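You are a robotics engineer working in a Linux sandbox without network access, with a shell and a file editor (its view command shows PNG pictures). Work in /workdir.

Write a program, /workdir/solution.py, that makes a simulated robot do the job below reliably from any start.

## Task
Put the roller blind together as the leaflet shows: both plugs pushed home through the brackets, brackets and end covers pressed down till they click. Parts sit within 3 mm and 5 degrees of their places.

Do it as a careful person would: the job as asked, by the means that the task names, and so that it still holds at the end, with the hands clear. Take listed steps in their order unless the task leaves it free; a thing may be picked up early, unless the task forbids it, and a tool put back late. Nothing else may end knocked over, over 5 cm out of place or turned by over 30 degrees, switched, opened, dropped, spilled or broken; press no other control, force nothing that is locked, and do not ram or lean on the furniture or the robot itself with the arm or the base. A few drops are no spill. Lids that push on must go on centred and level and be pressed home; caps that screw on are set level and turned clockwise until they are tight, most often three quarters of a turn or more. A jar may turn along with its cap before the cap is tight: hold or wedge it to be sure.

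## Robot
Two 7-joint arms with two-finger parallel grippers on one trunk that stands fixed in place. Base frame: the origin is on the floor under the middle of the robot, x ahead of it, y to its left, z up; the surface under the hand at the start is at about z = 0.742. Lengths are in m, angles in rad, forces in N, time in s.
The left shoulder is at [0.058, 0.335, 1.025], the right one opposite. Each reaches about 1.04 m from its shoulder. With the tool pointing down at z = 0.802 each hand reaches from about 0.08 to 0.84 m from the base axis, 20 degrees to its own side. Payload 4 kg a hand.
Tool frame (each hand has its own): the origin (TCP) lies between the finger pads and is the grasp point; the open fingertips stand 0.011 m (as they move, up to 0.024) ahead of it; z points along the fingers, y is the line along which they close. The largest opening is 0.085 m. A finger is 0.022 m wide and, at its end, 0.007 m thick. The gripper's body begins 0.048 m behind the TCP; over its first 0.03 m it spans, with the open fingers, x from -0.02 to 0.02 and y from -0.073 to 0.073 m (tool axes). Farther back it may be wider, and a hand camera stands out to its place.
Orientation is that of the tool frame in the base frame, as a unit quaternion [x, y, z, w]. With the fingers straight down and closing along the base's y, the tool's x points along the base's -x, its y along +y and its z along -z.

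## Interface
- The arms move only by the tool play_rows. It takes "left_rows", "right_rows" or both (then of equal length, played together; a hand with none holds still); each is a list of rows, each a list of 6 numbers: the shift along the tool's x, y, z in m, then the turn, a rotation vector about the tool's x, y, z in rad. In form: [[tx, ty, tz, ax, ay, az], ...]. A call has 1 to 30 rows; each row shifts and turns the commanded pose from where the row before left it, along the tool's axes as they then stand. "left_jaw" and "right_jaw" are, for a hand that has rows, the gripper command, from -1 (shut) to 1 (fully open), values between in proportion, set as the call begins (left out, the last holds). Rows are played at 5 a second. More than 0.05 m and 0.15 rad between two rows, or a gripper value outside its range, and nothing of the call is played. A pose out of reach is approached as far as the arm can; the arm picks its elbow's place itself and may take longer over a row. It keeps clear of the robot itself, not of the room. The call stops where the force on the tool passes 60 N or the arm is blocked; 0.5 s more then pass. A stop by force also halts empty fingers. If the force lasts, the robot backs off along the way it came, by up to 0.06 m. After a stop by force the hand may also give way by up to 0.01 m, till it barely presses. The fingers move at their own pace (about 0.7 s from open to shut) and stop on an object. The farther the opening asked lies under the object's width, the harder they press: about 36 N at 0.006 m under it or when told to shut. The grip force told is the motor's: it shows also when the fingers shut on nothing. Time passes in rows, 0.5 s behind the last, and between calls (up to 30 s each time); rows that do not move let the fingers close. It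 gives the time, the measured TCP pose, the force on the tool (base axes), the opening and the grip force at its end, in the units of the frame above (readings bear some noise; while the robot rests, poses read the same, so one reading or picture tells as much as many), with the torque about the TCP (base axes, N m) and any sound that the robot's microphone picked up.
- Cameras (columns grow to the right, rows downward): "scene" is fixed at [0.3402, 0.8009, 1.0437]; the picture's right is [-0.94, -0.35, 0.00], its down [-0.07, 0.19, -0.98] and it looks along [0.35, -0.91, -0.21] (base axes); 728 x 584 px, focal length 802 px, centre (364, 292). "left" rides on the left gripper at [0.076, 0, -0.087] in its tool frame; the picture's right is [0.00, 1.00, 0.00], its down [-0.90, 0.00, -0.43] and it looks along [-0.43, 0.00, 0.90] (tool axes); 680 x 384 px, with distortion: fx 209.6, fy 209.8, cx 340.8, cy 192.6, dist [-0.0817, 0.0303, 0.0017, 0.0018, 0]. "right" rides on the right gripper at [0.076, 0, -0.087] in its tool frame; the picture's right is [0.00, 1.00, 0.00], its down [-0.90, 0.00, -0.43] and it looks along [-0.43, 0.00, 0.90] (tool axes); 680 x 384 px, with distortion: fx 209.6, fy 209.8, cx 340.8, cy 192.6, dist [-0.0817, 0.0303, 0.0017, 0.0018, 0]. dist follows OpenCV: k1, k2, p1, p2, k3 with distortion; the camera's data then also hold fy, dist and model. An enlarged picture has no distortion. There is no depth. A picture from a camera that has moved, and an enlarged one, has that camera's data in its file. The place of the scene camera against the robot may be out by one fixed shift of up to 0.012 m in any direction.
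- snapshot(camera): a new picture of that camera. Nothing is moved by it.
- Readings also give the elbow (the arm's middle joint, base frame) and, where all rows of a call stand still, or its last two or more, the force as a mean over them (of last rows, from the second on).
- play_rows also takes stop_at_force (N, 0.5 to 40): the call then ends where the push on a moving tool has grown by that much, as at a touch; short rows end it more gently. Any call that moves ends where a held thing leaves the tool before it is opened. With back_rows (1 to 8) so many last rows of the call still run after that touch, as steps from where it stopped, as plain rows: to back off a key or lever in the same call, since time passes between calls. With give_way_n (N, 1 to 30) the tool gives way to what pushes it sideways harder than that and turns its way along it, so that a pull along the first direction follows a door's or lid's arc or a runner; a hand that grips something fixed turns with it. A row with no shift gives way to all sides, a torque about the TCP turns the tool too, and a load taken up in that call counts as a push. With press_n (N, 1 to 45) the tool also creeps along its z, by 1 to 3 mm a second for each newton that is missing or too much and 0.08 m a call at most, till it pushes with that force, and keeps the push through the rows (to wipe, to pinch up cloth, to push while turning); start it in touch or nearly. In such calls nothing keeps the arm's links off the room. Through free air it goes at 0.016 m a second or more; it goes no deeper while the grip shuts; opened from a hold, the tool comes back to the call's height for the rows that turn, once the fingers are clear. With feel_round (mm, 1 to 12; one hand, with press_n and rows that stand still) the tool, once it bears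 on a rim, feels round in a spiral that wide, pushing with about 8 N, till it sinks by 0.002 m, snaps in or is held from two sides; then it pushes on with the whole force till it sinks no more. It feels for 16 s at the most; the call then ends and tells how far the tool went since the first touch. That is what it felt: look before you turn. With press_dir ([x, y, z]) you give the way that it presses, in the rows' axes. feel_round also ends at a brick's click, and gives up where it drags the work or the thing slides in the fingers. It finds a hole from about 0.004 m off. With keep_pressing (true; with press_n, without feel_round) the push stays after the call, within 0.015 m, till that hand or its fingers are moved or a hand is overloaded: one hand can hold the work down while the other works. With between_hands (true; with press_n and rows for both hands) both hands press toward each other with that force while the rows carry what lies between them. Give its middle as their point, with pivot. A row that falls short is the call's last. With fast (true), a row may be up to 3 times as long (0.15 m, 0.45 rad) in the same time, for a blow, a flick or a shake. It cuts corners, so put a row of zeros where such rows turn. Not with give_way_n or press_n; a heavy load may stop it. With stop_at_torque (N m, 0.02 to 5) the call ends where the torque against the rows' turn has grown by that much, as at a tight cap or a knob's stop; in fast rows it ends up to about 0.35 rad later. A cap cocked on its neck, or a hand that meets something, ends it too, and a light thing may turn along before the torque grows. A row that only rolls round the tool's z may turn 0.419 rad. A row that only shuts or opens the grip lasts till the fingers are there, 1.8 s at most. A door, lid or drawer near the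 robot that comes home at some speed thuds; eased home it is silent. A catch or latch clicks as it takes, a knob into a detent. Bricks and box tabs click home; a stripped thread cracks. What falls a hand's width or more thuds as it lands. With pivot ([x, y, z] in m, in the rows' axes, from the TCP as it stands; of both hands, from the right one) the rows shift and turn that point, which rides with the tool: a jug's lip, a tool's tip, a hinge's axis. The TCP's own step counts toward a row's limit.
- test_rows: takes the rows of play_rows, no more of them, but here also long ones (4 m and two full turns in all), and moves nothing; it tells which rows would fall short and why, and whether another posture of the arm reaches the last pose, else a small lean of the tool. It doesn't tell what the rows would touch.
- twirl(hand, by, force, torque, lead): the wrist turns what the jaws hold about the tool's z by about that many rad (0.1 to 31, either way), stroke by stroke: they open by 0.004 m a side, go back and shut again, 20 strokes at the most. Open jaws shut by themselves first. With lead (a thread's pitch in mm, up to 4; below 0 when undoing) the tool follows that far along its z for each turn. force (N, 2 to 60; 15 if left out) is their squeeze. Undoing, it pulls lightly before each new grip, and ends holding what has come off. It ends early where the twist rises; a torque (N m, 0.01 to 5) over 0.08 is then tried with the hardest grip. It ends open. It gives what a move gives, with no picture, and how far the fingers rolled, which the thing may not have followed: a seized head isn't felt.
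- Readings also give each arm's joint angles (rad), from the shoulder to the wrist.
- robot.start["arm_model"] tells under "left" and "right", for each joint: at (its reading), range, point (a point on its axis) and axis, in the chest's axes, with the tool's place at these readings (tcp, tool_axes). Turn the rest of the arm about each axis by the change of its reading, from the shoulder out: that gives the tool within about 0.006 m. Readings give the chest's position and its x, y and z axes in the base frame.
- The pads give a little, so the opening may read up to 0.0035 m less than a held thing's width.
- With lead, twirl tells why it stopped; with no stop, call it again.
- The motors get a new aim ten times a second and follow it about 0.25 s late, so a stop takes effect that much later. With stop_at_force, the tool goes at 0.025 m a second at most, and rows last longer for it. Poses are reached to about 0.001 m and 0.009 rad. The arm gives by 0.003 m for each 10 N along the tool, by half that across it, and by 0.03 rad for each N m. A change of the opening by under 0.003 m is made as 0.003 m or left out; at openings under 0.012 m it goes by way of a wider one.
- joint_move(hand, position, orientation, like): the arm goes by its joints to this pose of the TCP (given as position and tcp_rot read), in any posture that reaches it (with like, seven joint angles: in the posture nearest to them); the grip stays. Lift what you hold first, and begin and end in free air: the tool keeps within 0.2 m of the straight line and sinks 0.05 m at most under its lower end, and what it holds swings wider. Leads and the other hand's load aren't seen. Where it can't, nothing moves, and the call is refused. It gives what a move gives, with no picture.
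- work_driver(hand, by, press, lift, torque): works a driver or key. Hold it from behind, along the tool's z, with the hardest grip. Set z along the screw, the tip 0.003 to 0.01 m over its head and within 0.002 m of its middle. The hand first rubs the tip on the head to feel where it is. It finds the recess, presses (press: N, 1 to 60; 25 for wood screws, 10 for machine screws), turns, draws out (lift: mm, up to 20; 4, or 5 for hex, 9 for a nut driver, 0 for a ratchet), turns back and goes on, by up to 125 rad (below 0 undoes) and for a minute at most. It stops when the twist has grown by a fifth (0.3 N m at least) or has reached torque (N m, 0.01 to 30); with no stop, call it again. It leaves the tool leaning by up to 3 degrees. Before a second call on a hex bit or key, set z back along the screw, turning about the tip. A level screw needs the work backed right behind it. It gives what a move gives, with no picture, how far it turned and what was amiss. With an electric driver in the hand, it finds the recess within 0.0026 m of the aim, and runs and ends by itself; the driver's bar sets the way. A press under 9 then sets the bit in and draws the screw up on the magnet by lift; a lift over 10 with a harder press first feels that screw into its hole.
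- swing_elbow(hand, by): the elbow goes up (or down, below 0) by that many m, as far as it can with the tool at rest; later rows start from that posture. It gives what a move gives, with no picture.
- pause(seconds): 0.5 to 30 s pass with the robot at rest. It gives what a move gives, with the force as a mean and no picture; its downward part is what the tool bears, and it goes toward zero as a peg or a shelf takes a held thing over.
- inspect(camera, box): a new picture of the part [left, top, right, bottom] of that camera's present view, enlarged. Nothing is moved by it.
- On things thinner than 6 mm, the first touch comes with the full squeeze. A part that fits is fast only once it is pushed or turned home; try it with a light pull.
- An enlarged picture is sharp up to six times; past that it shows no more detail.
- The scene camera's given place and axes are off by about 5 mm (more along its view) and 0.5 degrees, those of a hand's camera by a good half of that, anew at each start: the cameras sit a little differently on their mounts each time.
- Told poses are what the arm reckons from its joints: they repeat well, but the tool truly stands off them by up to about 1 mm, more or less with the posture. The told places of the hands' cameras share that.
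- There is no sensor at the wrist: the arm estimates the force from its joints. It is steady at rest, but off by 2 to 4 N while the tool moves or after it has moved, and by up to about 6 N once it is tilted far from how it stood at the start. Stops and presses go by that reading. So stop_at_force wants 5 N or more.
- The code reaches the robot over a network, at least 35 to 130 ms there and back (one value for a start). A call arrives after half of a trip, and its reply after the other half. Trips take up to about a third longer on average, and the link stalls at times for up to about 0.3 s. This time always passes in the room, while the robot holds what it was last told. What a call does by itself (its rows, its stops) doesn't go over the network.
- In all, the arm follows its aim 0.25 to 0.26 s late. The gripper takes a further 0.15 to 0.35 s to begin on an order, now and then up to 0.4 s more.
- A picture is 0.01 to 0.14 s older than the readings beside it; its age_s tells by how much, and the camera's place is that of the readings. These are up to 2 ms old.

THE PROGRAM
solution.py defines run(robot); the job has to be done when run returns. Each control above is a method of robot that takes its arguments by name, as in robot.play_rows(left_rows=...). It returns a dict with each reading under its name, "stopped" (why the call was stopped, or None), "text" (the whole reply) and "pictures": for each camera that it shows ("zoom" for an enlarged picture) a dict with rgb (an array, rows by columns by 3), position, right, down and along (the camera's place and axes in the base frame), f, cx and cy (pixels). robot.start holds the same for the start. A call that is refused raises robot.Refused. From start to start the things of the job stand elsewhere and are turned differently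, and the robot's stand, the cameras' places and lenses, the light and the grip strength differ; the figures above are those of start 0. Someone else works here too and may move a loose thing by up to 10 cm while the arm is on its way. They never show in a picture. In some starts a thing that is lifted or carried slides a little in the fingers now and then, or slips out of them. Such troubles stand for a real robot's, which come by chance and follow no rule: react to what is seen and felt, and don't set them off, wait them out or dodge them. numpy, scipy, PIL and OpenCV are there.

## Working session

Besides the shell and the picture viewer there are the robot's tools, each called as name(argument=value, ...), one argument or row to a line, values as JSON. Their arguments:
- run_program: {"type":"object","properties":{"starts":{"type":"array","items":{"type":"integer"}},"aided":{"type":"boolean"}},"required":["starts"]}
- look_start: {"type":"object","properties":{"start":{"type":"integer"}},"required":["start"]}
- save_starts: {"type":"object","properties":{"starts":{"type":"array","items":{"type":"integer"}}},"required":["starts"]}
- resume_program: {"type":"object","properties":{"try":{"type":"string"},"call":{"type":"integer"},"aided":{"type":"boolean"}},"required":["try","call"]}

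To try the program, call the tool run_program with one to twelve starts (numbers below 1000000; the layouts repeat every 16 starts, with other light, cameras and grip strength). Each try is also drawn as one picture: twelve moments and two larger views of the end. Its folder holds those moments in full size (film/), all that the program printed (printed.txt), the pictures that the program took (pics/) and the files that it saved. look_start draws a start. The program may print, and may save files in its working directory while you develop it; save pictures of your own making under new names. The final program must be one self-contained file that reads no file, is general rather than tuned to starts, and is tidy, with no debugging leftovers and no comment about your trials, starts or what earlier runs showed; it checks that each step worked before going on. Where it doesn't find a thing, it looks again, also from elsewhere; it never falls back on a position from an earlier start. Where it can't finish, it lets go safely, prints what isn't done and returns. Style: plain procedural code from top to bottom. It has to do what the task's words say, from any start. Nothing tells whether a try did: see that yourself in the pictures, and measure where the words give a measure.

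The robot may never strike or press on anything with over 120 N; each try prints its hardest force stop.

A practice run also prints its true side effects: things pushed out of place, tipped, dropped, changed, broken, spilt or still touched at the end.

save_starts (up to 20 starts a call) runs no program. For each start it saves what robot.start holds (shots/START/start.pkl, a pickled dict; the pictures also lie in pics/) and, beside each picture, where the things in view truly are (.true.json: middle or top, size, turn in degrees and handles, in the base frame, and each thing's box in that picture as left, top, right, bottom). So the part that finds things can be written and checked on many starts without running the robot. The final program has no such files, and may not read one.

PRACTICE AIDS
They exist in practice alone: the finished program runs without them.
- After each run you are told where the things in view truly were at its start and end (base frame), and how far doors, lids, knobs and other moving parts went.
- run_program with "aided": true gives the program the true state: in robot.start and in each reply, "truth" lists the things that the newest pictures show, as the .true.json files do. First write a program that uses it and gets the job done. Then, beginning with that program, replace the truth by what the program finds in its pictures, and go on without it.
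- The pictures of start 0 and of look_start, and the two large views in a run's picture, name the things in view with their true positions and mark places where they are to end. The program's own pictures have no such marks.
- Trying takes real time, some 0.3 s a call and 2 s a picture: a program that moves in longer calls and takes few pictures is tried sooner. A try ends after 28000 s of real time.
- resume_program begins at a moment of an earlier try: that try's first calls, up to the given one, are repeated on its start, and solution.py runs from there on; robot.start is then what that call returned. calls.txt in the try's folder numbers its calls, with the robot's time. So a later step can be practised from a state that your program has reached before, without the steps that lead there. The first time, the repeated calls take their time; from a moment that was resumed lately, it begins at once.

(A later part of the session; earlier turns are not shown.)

run_program(
  starts=[100,101,102,103,104,105,106,107,108,109,110,111],
)

```text
start 100: the program ran to its end; ended at 1149 s after 492 calls; force stops 0; side effects: none; picture: runs/049_start100/film.png
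truly, at the start (base frame, m): blind rail middle [0.528, 0.1, 0.743], turned -90.0 degrees; blind roller middle [0.326, 0.065, 0.756], turned -85.0 degrees; spring plug middle [0.538, 0.362, 0.75], turned 152.0 degrees; idle plug middle [0.403, -0.097, 0.751], turned -8.0 degrees; blind bracket middle [0.64, 0.172, 0.765], turned -89.0 degrees; blind bracket middle [0.641, 0.122, 0.765], turned -89.0 degrees; end cover middle [0.639, 0.027, 0.746], turned 154.0 degrees; end cover middle [0.621, -0.194, 0.746], turned 54.0 degrees; plug rest middle [0.425, -0.165, 0.741], turned -87.0 degrees; plug rest middle [0.399, 0.356, 0.741], turned 93.0 degrees; roller rest middle [0.392, 0.101, 0.739], turned -87.0 degrees; backup power module middle [0.418, -0.318, 0.752], turned -87.0 degrees; data module middle [0.507, -0.314, 0.752], turned -87.0 degrees
truly, at the end (base frame, m): blind rail middle [0.526, 0.102, 0.743], turned -90.0 degrees; blind roller middle [0.526, 0.101, 0.769], turned -90.0 degrees; spring plug middle [0.527, 0.258, 0.77], turned -90.0 degrees; idle plug middle [0.526, -0.068, 0.769], turned -90.0 degrees; blind bracket middle [0.527, 0.276, 0.765], turned -90.0 degrees; blind bracket middle [0.526, -0.073, 0.765], turned -89.0 degrees; end cover middle [0.527, 0.283, 0.771], turned 89.0 degrees; end cover middle [0.526, -0.079, 0.771], turned -90.0 degrees; plug rest middle [0.425, -0.165, 0.741], turned -87.0 degrees; plug rest middle [0.399, 0.356, 0.741], turned 93.0 degrees; roller rest middle [0.392, 0.101, 0.739], turned -87.0 degrees; backup power module middle [0.418, -0.318, 0.752], turned -87.0 degrees; data module middle [0.507, -0.314, 0.752], turned -87.0 degrees
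Trying again: the idle plug slipped out of the fingers

start 101: the program ran to its end; ended at 1155 s after 483 calls; force stops 0; side effects: none; picture: runs/049_start101/film.png
truly, at the start (base frame, m): blind rail middle [0.547, 0.1, 0.752], turned -103.0 degrees; blind roller middle [0.416, 0.09, 0.771], turned -104.0 degrees; spring plug middle [0.537, 0.363, 0.76], turned -75.0 degrees; idle plug middle [0.638, -0.155, 0.76], turned -55.0 degrees; blind bracket middle [0.714, 0.211, 0.774], turned -119.0 degrees; blind bracket middle [0.69, 0.167, 0.774], turned -119.0 degrees; end cover middle [0.69, 0.072, 0.768], turned -103.0 degrees; end cover middle [0.648, 0.001, 0.755], turned 114.0 degrees; socket strip base middle [0.496, -0.639, 0.763], turned -95.0 degrees; socket strip cover middle [0.366, -0.629, 0.761], turned -95.0 degrees; plug rest middle [0.472, 0.375, 0.751], turned 85.0 degrees; power module middle [0.486, -0.383, 0.761], turned -95.0 degrees; screen module middle [0.576, -0.39, 0.761], turned -95.0 degrees; network module middle [0.397, -0.375, 0.761], turned -95.0 degrees; data module middle [0.493, -0.303, 0.761], turned -95.0 degrees; switch module middle [0.582, -0.31, 0.761], turned -95.0 degrees
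truly, at the end (base frame, m): blind rail middle [0.545, 0.105, 0.752], turned -103.0 degrees; blind roller middle [0.546, 0.105, 0.778], turned -103.0 degrees; spring plug middle [0.581, 0.257, 0.779], turned -102.0 degrees; idle plug middle [0.508, -0.061, 0.779], turned -103.0 degrees; blind bracket middle [0.507, -0.065, 0.774], turned -102.0 degrees; end cover middle [0.586, 0.281, 0.781], turned -102.0 degrees; end cover middle [0.505, -0.071, 0.781], turned -102.0 degrees; socket strip base middle [0.496, -0.639, 0.763], turned -95.0 degrees; socket strip cover middle [0.366, -0.629, 0.761], turned -95.0 degrees; plug rest middle [0.472, 0.375, 0.751], turned 85.0 degrees; power module middle [0.486, -0.383, 0.761], turned -95.0 degrees; screen module middle [0.576, -0.39, 0.761], turned -95.0 degrees; network module middle [0.397, -0.375, 0.761], turned -95.0 degrees; data module middle [0.493, -0.303, 0.761], turned -95.0 degrees; switch module middle [0.582, -0.31, 0.761], turned -95.0 degrees; socket strip leaflet middle [0.793, -0.663, 0.876], turned -95.0 degrees
Trying again: the spring plug has shifted in the fingers

start 102: the program ran to its end; ended at 1094 s after 454 calls; force stops 0; side effects: none; picture: runs/049_start102/film.png
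truly, at the start (base frame, m): blind rail middle [0.602, 0.032, 0.743], turned -100.0 degrees; blind roller middle [0.467, 0.023, 0.762], turned -97.0 degrees; spring plug middle [0.47, 0.345, 0.751], turned -124.0 degrees; idle plug middle [0.673, -0.241, 0.752], turned 24.0 degrees; blind bracket middle [0.759, 0.121, 0.765], turned -98.0 degrees; blind bracket middle [0.752, 0.071, 0.765], turned -98.0 degrees; end cover middle [0.722, -0.076, 0.747], turned -24.0 degrees; end cover middle [0.733, -0.165, 0.747], turned 112.0 degrees; plug rest middle [0.542, 0.272, 0.742], turned 83.0 degrees; plug rest middle [0.483, -0.239, 0.759], turned -97.0 degrees; roller rest middle [0.467, 0.023, 0.74], turned -97.0 degrees; backup power module middle [0.45, -0.396, 0.753], turned -97.0 degrees; data module middle [0.54, -0.406, 0.753], turned -97.0 degrees; bracket rest middle [0.755, 0.096, 0.741], turned -98.0 degrees
truly, at the end (base frame, m): blind rail middle [0.602, 0.031, 0.743], turned -100.0 degrees; blind roller middle [0.602, 0.03, 0.77], turned -100.0 degrees; spring plug middle [0.63, 0.184, 0.77], turned -100.0 degrees; idle plug middle [0.572, -0.137, 0.77], turned -101.0 degrees; blind bracket middle [0.571, -0.141, 0.766], turned -100.0 degrees; end cover middle [0.634, 0.209, 0.772], turned 79.0 degrees; end cover middle [0.57, -0.147, 0.772], turned -100.0 degrees; plug rest middle [0.542, 0.272, 0.742], turned 83.0 degrees; plug rest middle [0.483, -0.239, 0.759], turned -97.0 degrees; roller rest middle [0.467, 0.023, 0.74], turned -97.0 degrees; backup power module middle [0.45, -0.396, 0.753], turned -97.0 degrees; data module middle [0.54, -0.406, 0.753], turned -97.0 degrees; bracket rest middle [0.755, 0.096, 0.741], turned -98.0 degrees

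start 103: the program ran to its end; ended at 2233 s after 916 calls; force stops 0; side effects: none; picture: runs/049_start103/film.png
truly, at the start (base frame, m): blind rail middle [0.57, 0.103, 0.754], turned -95.0 degrees; blind roller middle [0.436, 0.114, 0.773], turned -96.0 degrees; spring plug middle [0.554, 0.362, 0.762], turned -135.0 degrees; idle plug middle [0.356, -0.021, 0.762], turned 83.0 degrees; blind bracket middle [0.73, 0.141, 0.776], turned -116.0 degrees; blind bracket middle [0.708, 0.096, 0.776], turned -116.0 degrees; end cover middle [0.727, -0.049, 0.757], turned -125.0 degrees; end cover middle [0.575, -0.175, 0.757], turned 176.0 degrees; plug rest middle [0.448, -0.155, 0.753], turned -95.0 degrees; plug rest middle [0.449, 0.381, 0.753], turned 110.0 degrees; backup power module middle [0.419, -0.306, 0.763], turned -95.0 degrees; data module middle [0.509, -0.314, 0.763], turned -95.0 degrees; roller rest middle [0.436, 0.114, 0.75], turned -96.0 degrees; switch module middle [0.599, -0.322, 0.763], turned -95.0 degrees; network module middle [0.413, -0.386, 0.763], turned -95.0 degrees; power module middle [0.502, -0.393, 0.763], turned -95.0 degrees
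truly, at the end (base frame, m): blind rail middle [0.568, 0.103, 0.754], turned -95.0 degrees; blind roller middle [0.568, 0.103, 0.78], turned -95.0 degrees; spring plug middle [0.583, 0.259, 0.781], turned -96.0 degrees; idle plug middle [0.552, -0.065, 0.781], turned -96.0 degrees; blind bracket middle [0.551, -0.07, 0.776], turned -96.0 degrees; end cover middle [0.55, -0.077, 0.783], turned 84.0 degrees; end cover middle [0.585, 0.283, 0.783], turned 84.0 degrees; plug rest middle [0.448, -0.155, 0.753], turned -95.0 degrees; plug rest middle [0.449, 0.381, 0.753], turned 110.0 degrees; backup power module middle [0.419, -0.306, 0.763], turned -95.0 degrees; data module middle [0.509, -0.314, 0.763], turned -95.0 degrees; roller rest middle [0.435, 0.114, 0.75], turned -96.0 degrees; switch module middle [0.599, -0.322, 0.763], turned -95.0 degrees; network module middle [0.413, -0.386, 0.763], turned -95.0 degrees; power module middle [0.502, -0.393, 0.763], turned -95.0 degrees; screen module middle [0.592, -0.401, 0.763], turned -95.0 degrees
Trying again: the bracket slipped out of the fingers
Trying again: the bracket slipped out of the fingers
Trying again: the bracket slipped out of the fingers
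Trying again: the bracket slipped out of the fingers
Trying again: the bracket doesn't go into its slot
Trying again: the cover slipped out of the fingers

start 104: the program ran to its end; ended at 1110 s after 455 calls; force stops 0; side effects: none; picture: runs/049_start104/film.png
truly, at the start (base frame, m): blind rail middle [0.447, 0.206, 0.752], turned -93.0 degrees; blind roller middle [0.329, 0.171, 0.771], turned -80.0 degrees; spring plug middle [0.434, 0.511, 0.76], turned -25.0 degrees; idle plug middle [0.554, -0.051, 0.76], turned 8.0 degrees; blind bracket middle [0.559, 0.309, 0.774], turned -108.0 degrees; blind bracket middle [0.544, 0.261, 0.774], turned -108.0 degrees; end cover middle [0.56, 0.171, 0.756], turned -109.0 degrees; end cover middle [0.452, -0.126, 0.756], turned 53.0 degrees; plug rest middle [0.358, -0.069, 0.751], turned -88.0 degrees; roller rest middle [0.329, 0.171, 0.749], turned -80.0 degrees; plug rest middle [0.336, 0.452, 0.751], turned 92.0 degrees; backup power module middle [0.349, -0.222, 0.762], turned -88.0 degrees; data module middle [0.439, -0.218, 0.762], turned -88.0 degrees; switch module middle [0.529, -0.215, 0.762], turned -88.0 degrees; bracket rest middle [0.552, 0.285, 0.749], turned -108.0 degrees; network module middle [0.352, -0.302, 0.762], turned -88.0 degrees
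truly, at the end (base frame, m): blind rail middle [0.447, 0.205, 0.752], turned -92.0 degrees; blind roller middle [0.447, 0.204, 0.779], turned -92.0 degrees; spring plug middle [0.453, 0.361, 0.779], turned -92.0 degrees; idle plug middle [0.441, 0.035, 0.779], turned -92.0 degrees; blind bracket middle [0.453, 0.379, 0.774], turned -92.0 degrees; blind bracket middle [0.441, 0.03, 0.774], turned -92.0 degrees; end cover middle [0.441, 0.024, 0.781], turned -92.0 degrees; end cover middle [0.453, 0.385, 0.781], turned 88.0 degrees; plug rest middle [0.358, -0.069, 0.751], turned -88.0 degrees; roller rest middle [0.329, 0.171, 0.749], turned -80.0 degrees; plug rest middle [0.336, 0.452, 0.751], turned 92.0 degrees; backup power module middle [0.349, -0.222, 0.762], turned -88.0 degrees; data module middle [0.439, -0.218, 0.762], turned -88.0 degrees; switch module middle [0.529, -0.215, 0.762], turned -88.0 degrees; bracket rest middle [0.552, 0.285, 0.749], turned -108.0 degrees; network module middle [0.352, -0.302, 0.762], turned -88.0 degrees

start 105: the program ran to its end; ended at 1102 s after 466 calls; force stops 0; side effects: none; picture: runs/049_start105/film.png
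truly, at the start (base frame, m): blind rail middle [0.53, 0.008, 0.746], turned -102.0 degrees; blind roller middle [0.404, 0.052, 0.765], turned -105.0 degrees; spring plug middle [0.596, 0.278, 0.754], turned -134.0 degrees; idle plug middle [0.353, -0.157, 0.754], turned -28.0 degrees; blind bracket middle [0.703, 0.132, 0.768], turned -115.0 degrees; blind bracket middle [0.682, 0.086, 0.768], turned -115.0 degrees; end cover middle [0.632, -0.084, 0.75], turned 168.0 degrees; end cover middle [0.546, -0.287, 0.75], turned 47.0 degrees; plug rest middle [0.498, 0.281, 0.745], turned 83.0 degrees; plug rest middle [0.437, -0.237, 0.745], turned -97.0 degrees; roller rest middle [0.404, 0.052, 0.743], turned -105.0 degrees; bracket rest middle [0.693, 0.109, 0.744], turned -115.0 degrees; backup power module middle [0.404, -0.387, 0.756], turned -97.0 degrees; data module middle [0.494, -0.397, 0.756], turned -97.0 degrees
truly, at the end (base frame, m): blind rail middle [0.529, 0.009, 0.746], turned -101.0 degrees; blind roller middle [0.529, 0.009, 0.773], turned -101.0 degrees; spring plug middle [0.559, 0.162, 0.773], turned -101.0 degrees; idle plug middle [0.496, -0.157, 0.773], turned -101.0 degrees; blind bracket middle [0.562, 0.181, 0.769], turned -101.0 degrees; blind bracket middle [0.495, -0.162, 0.769], turned -101.0 degrees; end cover middle [0.563, 0.187, 0.775], turned 78.0 degrees; end cover middle [0.494, -0.168, 0.775], turned -101.0 degrees; plug rest middle [0.498, 0.281, 0.745], turned 83.0 degrees; plug rest middle [0.437, -0.237, 0.745], turned -97.0 degrees; roller rest middle [0.404, 0.052, 0.743], turned -105.0 degrees; bracket rest middle [0.692, 0.108, 0.744], turned -114.0 degrees; backup power module middle [0.404, -0.387, 0.756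], turned -97.0 degrees; data module middle [0.494, -0.397, 0.756], turned -97.0 degrees

start 106: the program ran to its end; ended at 1236 s after 501 calls; force stops 0; side effects: none; picture: runs/049_start106/film.png
truly, at the start (base frame, m): blind rail middle [0.481, 0.262, 0.747], turned -86.0 degrees; blind roller middle [0.351, 0.238, 0.766], turned -86.0 degrees; spring plug middle [0.307, 0.487, 0.755], turned 119.0 degrees; idle plug middle [0.481, -0.004, 0.755], turned 97.0 degrees; blind bracket middle [0.598, 0.416, 0.769], turned -101.0 degrees; blind bracket middle [0.588, 0.367, 0.769], turned -101.0 degrees; end cover middle [0.63, 0.256, 0.75], turned 35.0 degrees; end cover middle [0.595, 0.097, 0.75], turned 25.0 degrees; plug rest middle [0.424, -0.045, 0.746], turned -86.0 degrees; backup power module middle [0.419, -0.199, 0.756], turned -86.0 degrees; plug rest middle [0.391, 0.474, 0.746], turned 93.0 degrees; roller rest middle [0.351, 0.238, 0.743], turned -86.0 degrees; data module middle [0.509, -0.193, 0.756], turned -86.0 degrees; network module middle [0.424, -0.278, 0.756], turned -86.0 degrees; switch module middle [0.598, -0.187, 0.756], turned -86.0 degrees; bracket rest middle [0.593, 0.391, 0.744], turned -101.0 degrees
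truly, at the end (base frame, m): blind rail middle [0.48, 0.265, 0.747], turned -85.0 degrees; blind roller middle [0.48, 0.264, 0.773], turned -85.0 degrees; spring plug middle [0.468, 0.421, 0.774], turned -85.0 degrees; idle plug middle [0.494, 0.096, 0.774], turned -85.0 degrees; blind bracket middle [0.466, 0.439, 0.769], turned -85.0 degrees; blind bracket middle [0.494, 0.091, 0.769], turned -85.0 degrees; end cover middle [0.466, 0.445, 0.775], turned 94.0 degrees; end cover middle [0.495, 0.085, 0.775], turned -86.0 degrees; plug rest middle [0.424, -0.045, 0.746], turned -86.0 degrees; backup power module middle [0.419, -0.199, 0.756], turned -86.0 degrees; plug rest middle [0.391, 0.474, 0.746], turned 93.0 degrees; roller rest middle [0.35, 0.238, 0.743], turned -86.0 degrees; data module middle [0.509, -0.193, 0.756], turned -86.0 degrees; network module middle [0.424, -0.278, 0.756], turned -86.0 degrees; switch module middle [0.598, -0.187, 0.756], turned -86.0 degrees; bracket rest middle [0.593, 0.391, 0.744], turned -101.0 degrees
Trying again: the bracket slipped out of the fingers
Trying again: the spring plug slipped out of the fingers

start 107: the program ran to its end; ended at 1195 s after 493 calls; force stops 0; side effects: none; picture: runs/049_start107/film.png
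truly, at the start (base frame, m): blind rail middle [0.412, 0.088, 0.757], turned -94.0 degrees; blind roller middle [0.309, 0.116, 0.776], turned -92.0 degrees; spring plug middle [0.279, 0.424, 0.765], turned -78.0 degrees; idle plug middle [0.269, -0.122, 0.765], turned 83.0 degrees; blind bracket middle [0.592, 0.228, 0.779], turned -81.0 degrees; blind bracket middle [0.6, 0.178, 0.779], turned -81.0 degrees; end cover middle [0.505, -0.004, 0.761], turned 170.0 degrees; end cover middle [0.538, -0.133, 0.761], turned 154.0 degrees; roller rest middle [0.309, 0.116, 0.754], turned -92.0 degrees; plug rest middle [0.347, -0.175, 0.756], turned -91.0 degrees; plug rest middle [0.356, 0.347, 0.756], turned 89.0 degrees; bracket rest middle [0.596, 0.203, 0.754], turned -81.0 degrees; roller blind leaflet middle [0.761, -0.048, 0.881], turned -89.0 degrees; data module middle [0.42, -0.329, 0.767], turned -91.0 degrees; backup power module middle [0.33, -0.327, 0.767], turned -91.0 degrees; switch module middle [0.51, -0.33, 0.767], turned -91.0 degrees
truly, at the end (base frame, m): blind rail middle [0.413, 0.09, 0.757], turned -93.0 degrees; blind roller middle [0.413, 0.09, 0.784], turned -93.0 degrees; spring plug middle [0.421, 0.246, 0.784], turned -93.0 degrees; idle plug middle [0.404, -0.079, 0.784], turned -93.0 degrees; blind bracket middle [0.422, 0.265, 0.779], turned -93.0 degrees; blind bracket middle [0.404, -0.084, 0.779], turned -92.0 degrees; end cover middle [0.423, 0.271, 0.786], turned 87.0 degrees; end cover middle [0.404, -0.09, 0.786], turned -93.0 degrees; roller rest middle [0.308, 0.116, 0.754], turned -92.0 degrees; plug rest middle [0.347, -0.175, 0.756], turned -91.0 degrees; plug rest middle [0.356, 0.347, 0.756], turned 89.0 degrees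; bracket rest middle [0.596, 0.203, 0.754], turned -81.0 degrees; roller blind leaflet middle [0.761, -0.048, 0.881], turned -89.0 degrees; data module middle [0.42, -0.329, 0.767], turned -91.0 degrees; backup power module middle [0.33, -0.327, 0.767], turned -91.0 degrees; switch module middle [0.51, -0.33, 0.767], turned -91.0 degrees

start 108: the program ran to its end; ended at 1007 s after 429 calls; force stops 0; side effects: none; picture: runs/049_start108/film.png
truly, at the start (base frame, m): blind rail middle [0.63, 0.087, 0.746], turned 92.0 degrees; blind roller middle [0.516, 0.092, 0.765], turned -96.0 degrees; spring plug middle [0.468, 0.355, 0.754], turned 27.0 degrees; idle plug middle [0.477, -0.213, 0.754], turned 42.0 degrees; blind bracket middle [0.751, 0.22, 0.768], turned -125.0 degrees; blind bracket middle [0.722, 0.179, 0.768], turned -125.0 degrees; end cover middle [0.732, 0.045, 0.749], turned -72.0 degrees; end cover middle [0.794, -0.143, 0.749], turned 142.0 degrees; plug rest middle [0.545, 0.329, 0.745], turned 91.0 degrees; roller rest middle [0.516, 0.092, 0.742], turned -96.0 degrees; plug rest middle [0.556, -0.193, 0.745], turned -89.0 degrees; backup power module middle [0.545, -0.345, 0.755], turned -89.0 degrees; bracket rest middle [0.736, 0.2, 0.743], turned -125.0 degrees
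truly, at the end (base frame, m): blind rail middle [0.628, 0.083, 0.746], turned 91.0 degrees; blind roller middle [0.628, 0.082, 0.772], turned -89.0 degrees; spring plug middle [0.624, 0.239, 0.773], turned -88.0 degrees; idle plug middle [0.632, -0.086, 0.773], turned -89.0 degrees; blind bracket middle [0.624, 0.258, 0.768], turned -88.0 degrees; blind bracket middle [0.632, -0.091, 0.768], turned -88.0 degrees; end cover middle [0.623, 0.264, 0.775], turned 91.0 degrees; end cover middle [0.632, -0.098, 0.775], turned -88.0 degrees; plug rest middle [0.545, 0.329, 0.745], turned 91.0 degrees; roller rest middle [0.516, 0.092, 0.742], turned -96.0 degrees; plug rest middle [0.556, -0.193, 0.745], turned -89.0 degrees; backup power module middle [0.545, -0.345, 0.755], turned -89.0 degrees; bracket rest middle [0.736, 0.2, 0.743], turned -125.0 degrees

start 109: the program ran to its end; ended at 1367 s after 562 calls; force stops 0; side effects: none; picture: runs/049_start109/film.png
truly, at the start (base frame, m): blind rail middle [0.628, 0.11, 0.749], turned -94.0 degrees; blind roller middle [0.517, 0.069, 0.768], turned -99.0 degrees; spring plug middle [0.653, 0.379, 0.757], turned 172.0 degrees; idle plug middle [0.44, -0.201, 0.757], turned -61.0 degrees; blind bracket middle [0.724, 0.149, 0.771], turned -100.0 degrees; blind bracket middle [0.715, 0.1, 0.771], turned -100.0 degrees; end cover middle [0.71, -0.187, 0.752], turned 18.0 degrees; end cover middle [0.623, -0.163, 0.752], turned 89.0 degrees; plug rest middle [0.527, -0.187, 0.748], turned -93.0 degrees; plug rest middle [0.553, 0.334, 0.748], turned 87.0 degrees; backup power module middle [0.504, -0.339, 0.758], turned -93.0 degrees; roller rest middle [0.517, 0.069, 0.745], turned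 -99.0 degrees; data module middle [0.594, -0.343, 0.758], turned -93.0 degrees; network module middle [0.5, -0.419, 0.758], turned -93.0 degrees; switch module middle [0.684, -0.348, 0.758], turned -93.0 degrees; power module middle [0.59, -0.423, 0.758], turned -93.0 degrees
truly, at the end (base frame, m): blind rail middle [0.629, 0.108, 0.749], turned -94.0 degrees; blind roller middle [0.629, 0.107, 0.776], turned -94.0 degrees; spring plug middle [0.639, 0.264, 0.776], turned -94.0 degrees; idle plug middle [0.618, -0.061, 0.776], turned -94.0 degrees; blind bracket middle [0.64, 0.282, 0.771], turned -93.0 degrees; blind bracket middle [0.618, -0.066, 0.771], turned -94.0 degrees; end cover middle [0.618, -0.072, 0.778], turned 87.0 degrees; end cover middle [0.64, 0.288, 0.778], turned 85.0 degrees; plug rest middle [0.527, -0.187, 0.748], turned -93.0 degrees; plug rest middle [0.553, 0.334, 0.748], turned 87.0 degrees; backup power module middle [0.504, -0.339, 0.758], turned -93.0 degrees; roller rest middle [0.471, 0.085, 0.745], turned -101.0 degrees; data module middle [0.594, -0.343, 0.758], turned -93.0 degrees; network module middle [0.5, -0.419, 0.758], turned -93.0 degrees; switch module middle [0.684, -0.348, 0.758], turned -93.0 degrees; power module middle [0.59, -0.423, 0.758], turned -93.0 degrees
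Trying again: the roller slipped out of the fingers
Trying again: the spring plug slipped out of the fingers
Trying again: the cover slipped out of the fingers
Trying again: the cover slipped out of the fingers

start 110: the program ran to its end; ended at 1142 s after 446 calls; force stops 0; side effects: none; picture: runs/049_start110/film.png
truly, at the start (base frame, m): blind rail middle [0.595, 0.145, 0.745], turned 88.0 degrees; blind roller middle [0.484, 0.181, 0.764], turned -79.0 degrees; spring plug middle [0.413, 0.519, 0.753], turned -119.0 degrees; idle plug middle [0.419, -0.176, 0.754], turned 66.0 degrees; blind bracket middle [0.684, 0.278, 0.767], turned -84.0 degrees; blind bracket middle [0.69, 0.229, 0.767], turned -84.0 degrees; end cover middle [0.687, 0.07, 0.749], turned -140.0 degrees; end cover middle [0.724, -0.031, 0.749], turned 57.0 degrees; plug rest middle [0.5, -0.116, 0.744], turned -92.0 degrees; plug rest middle [0.457, 0.423, 0.744], turned 98.0 degrees; backup power module middle [0.48, -0.268, 0.755], turned -92.0 degrees; roller rest middle [0.484, 0.181, 0.742], turned -79.0 degrees; data module middle [0.57, -0.271, 0.755], turned -92.0 degrees; network module middle [0.477, -0.348, 0.755], turned -92.0 degrees; switch module middle [0.66, -0.274, 0.755], turned -92.0 degrees; power module middle [0.567, -0.351, 0.755], turned -92.0 degrees
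truly, at the end (base frame, m): blind rail middle [0.591, 0.145, 0.745], turned 88.0 degrees; blind roller middle [0.591, 0.145, 0.772], turned -92.0 degrees; spring plug middle [0.596, 0.302, 0.772], turned -92.0 degrees; idle plug middle [0.585, -0.024, 0.772], turned -92.0 degrees; blind bracket middle [0.596, 0.32, 0.768], turned -91.0 degrees; blind bracket middle [0.585, -0.029, 0.768], turned -91.0 degrees; end cover middle [0.597, 0.326, 0.774], turned 88.0 degrees; end cover middle [0.585, -0.035, 0.774], turned -92.0 degrees; plug rest middle [0.5, -0.116, 0.744], turned -92.0 degrees; plug rest middle [0.457, 0.423, 0.744], turned 98.0 degrees; backup power module middle [0.48, -0.268, 0.755], turned -92.0 degrees; roller rest middle [0.484, 0.181, 0.742], turned -79.0 degrees; data module middle [0.57, -0.271, 0.755], turned -92.0 degrees; network module middle [0.477, -0.348, 0.755], turned -92.0 degrees; switch module middle [0.66, -0.274, 0.755], turned -92.0 degrees; power module middle [0.567, -0.351, 0.755], turned -92.0 degrees

start 111: the program ran to its end; ended at 1049 s after 441 calls; force stops 0; side effects: none; picture: runs/049_start111/film.png
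truly, at the start (base frame, m): blind rail middle [0.561, 0.209, 0.739], turned -88.0 degrees; blind roller middle [0.443, 0.171, 0.758], turned -83.0 degrees; spring plug middle [0.692, 0.471, 0.747], turned -19.0 degrees; idle plug middle [0.654, -0.068, 0.747], turned 77.0 degrees; blind bracket middle [0.684, 0.293, 0.761], turned -57.0 degrees; blind bracket middle [0.711, 0.251, 0.761], turned -57.0 degrees; end cover middle [0.665, 0.085, 0.743], turned -63.0 degrees; end cover middle [0.748, 0.042, 0.743], turned 115.0 degrees; plug rest middle [0.479, 0.459, 0.738], turned 93.0 degrees; plug rest middle [0.51, -0.062, 0.738], turned -87.0 degrees; roller rest middle [0.443, 0.171, 0.736], turned -83.0 degrees; backup power module middle [0.504, -0.215, 0.749], turned -87.0 degrees; data module middle [0.594, -0.21, 0.749], turned -87.0 degrees; network module middle [0.509, -0.295, 0.749], turned -87.0 degrees; power module middle [0.599, -0.289, 0.749], turned -87.0 degrees; switch module middle [0.684, -0.204, 0.749], turned -87.0 degrees
truly, at the end (base frame, m): blind rail middle [0.561, 0.212, 0.739], turned -88.0 degrees; blind roller middle [0.56, 0.211, 0.766], turned -88.0 degrees; spring plug middle [0.554, 0.368, 0.766], turned -87.0 degrees; idle plug middle [0.568, 0.042, 0.766], turned -87.0 degrees; blind bracket middle [0.553, 0.386, 0.761], turned -87.0 degrees; blind bracket middle [0.568, 0.037, 0.761], turned -87.0 degrees; end cover middle [0.553, 0.392, 0.768], turned 92.0 degrees; end cover middle [0.568, 0.031, 0.768], turned -88.0 degrees; plug rest middle [0.479, 0.459, 0.738], turned 93.0 degrees; plug rest middle [0.51, -0.062, 0.738], turned -87.0 degrees; roller rest middle [0.442, 0.171, 0.736], turned -83.0 degrees;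 backup power module middle [0.504, -0.215, 0.749], turned -87.0 degrees; data module middle [0.594, -0.21, 0.749], turned -87.0 degrees; network module middle [0.509, -0.295, 0.749], turned -87.0 degrees; power module middle [0.599, -0.289, 0.749], turned -87.0 degrees; switch module middle [0.684, -0.204, 0.749], turned -87.0 degrees
```

```bash
cd /workdir; cmp solution.py dev/final_v1.py && echo same; ls runs | tail -15; ls runs/049_start109; cat runs/049_start109/printed.txt | tail -40
```

```text
same
048_start84
048_start86
048_start88
049_start100
049_start101
049_start102
049_start103
049_start104
049_start105
049_start106
049_start107
049_start108
049_start109
049_start110
049_start111
calls.txt
film
film.png
pics
printed.txt
solution.py
Trying again: the roller slipped out of the fingers
Trying again: the spring plug slipped out of the fingers
Trying again: the cover slipped out of the fingers
Trying again: the cover slipped out of the fingers
```

View /workdir/runs/049_start109/film.png

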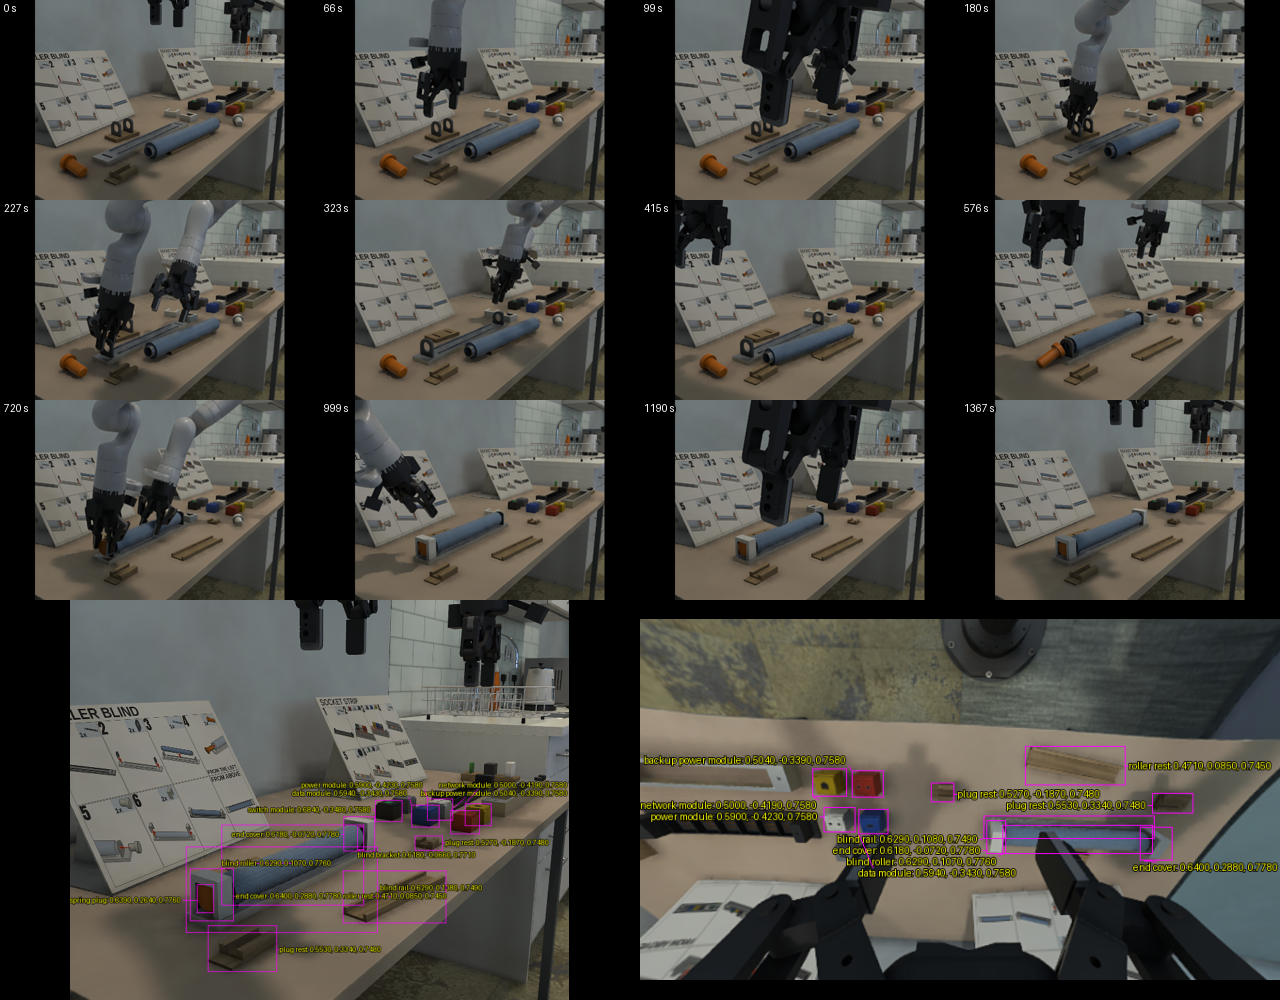

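```bash
cd /workdir; awk '{print substr($0,1,230)}' runs/049_start109/calls.txt | awk 'NR<3'; grep -n "" runs/049_start109/calls.txt | awk '{print substr($0,1,200)}' | sed -n '130,215p'; ls runs/049_start109/pics | wc -l; ls runs/049_start109/film
```

```text
1 11.0 s joint_move
2 20.1 s joint_move
130:130 323.7 s play_rows
131:131 330.7 s joint_move
132:132 341.1 s joint_move
133:133 341.1 s inspect
134:134 345.5 s joint_move
135:135 345.6 s inspect
136:136 351.9 s joint_move
137:137 351.9 s inspect
138:138 353.4 s play_rows
139:139 356.1 s joint_move
140:140 358.4 s play_rows
141:141 358.5 s inspect
142:142 359.7 s play_rows
143:143 362.4 s play_rows
144:144 364.3 s play_rows
145:145 366.6 s play_rows
146:146 368.3 s play_rows
147:147 369.4 s play_rows
148:148 370.8 s joint_move
149:149 372.9 s pause
150:150 374.2 s play_rows
151:151 375.8 s play_rows
152:152 381.4 s joint_move
153:153 385.2 s joint_move
154:154 385.3 s inspect
155:155 385.4 s inspect
156:156 387.2 s joint_move
157:157 392.2 s joint_move
158:158 392.3 s inspect
159:159 392.4 s inspect
160:160 394.9 s joint_move
161:161 397.2 s joint_move
162:162 397.3 s inspect
163:163 397.4 s inspect
164:164 415.0 s joint_move
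165:165 419.0 s joint_move
166:166 419.0 s inspect
167:167 422.5 s joint_move
168:168 423.6 s play_rows
169:169 430.6 s joint_move
170:170 433.3 s play_rows
171:171 433.4 s inspect
172:172 434.6 s play_rows
173:173 437.1 s play_rows
174:174 438.8 s play_rows
175:175 440.4 s play_rows
176:176 442.1 s play_rows
177:177 443.1 s play_rows
178:178 445.2 s joint_move
179:179 447.1 s play_rows
180:180 452.9 s joint_move
181:181 453.0 s inspect
182:182 459.1 s joint_move
183:183 459.1 s inspect
184:184 465.1 s play_rows
185:185 466.1 s play_rows
186:186 467.0 s play_rows
187:187 468.0 s play_rows
188:188 468.9 s play_rows
189:189 469.0 s inspect
190:190 474.9 s joint_move
191:191 475.0 s inspect
192:192 480.8 s play_rows
193:193 481.8 s play_rows
194:194 482.7 s play_rows
195:195 483.7 s play_rows
196:196 490.3 s play_rows
197:197 492.0 s play_rows
198:198 493.4 s play_rows
199:199 495.7 s play_rows
200:200 496.7 s play_rows
201:201 498.6 s joint_move
202:202 506.4 s joint_move
203:203 514.9 s joint_move
204:204 516.9 s play_rows
205:205 516.9 s inspect
206:206 518.1 s play_rows
207:207 524.2 s joint_move
208:208 524.2 s inspect
209:209 527.6 s joint_move
210:210 527.7 s inspect
211:211 529.0 s play_rows
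212:212 530.8 s joint_move
213:213 533.4 s play_rows
214:214 533.4 s inspect
215:215 534.5 s play_rows
228
00_0s.png
01_66s.png
02_99s.png
03_180s.png
04_227s.png
05_323s.png
06_415s.png
07_576s.png
08_720s.png
09_999s.png
10_1190s.png
11_1367s.png
```

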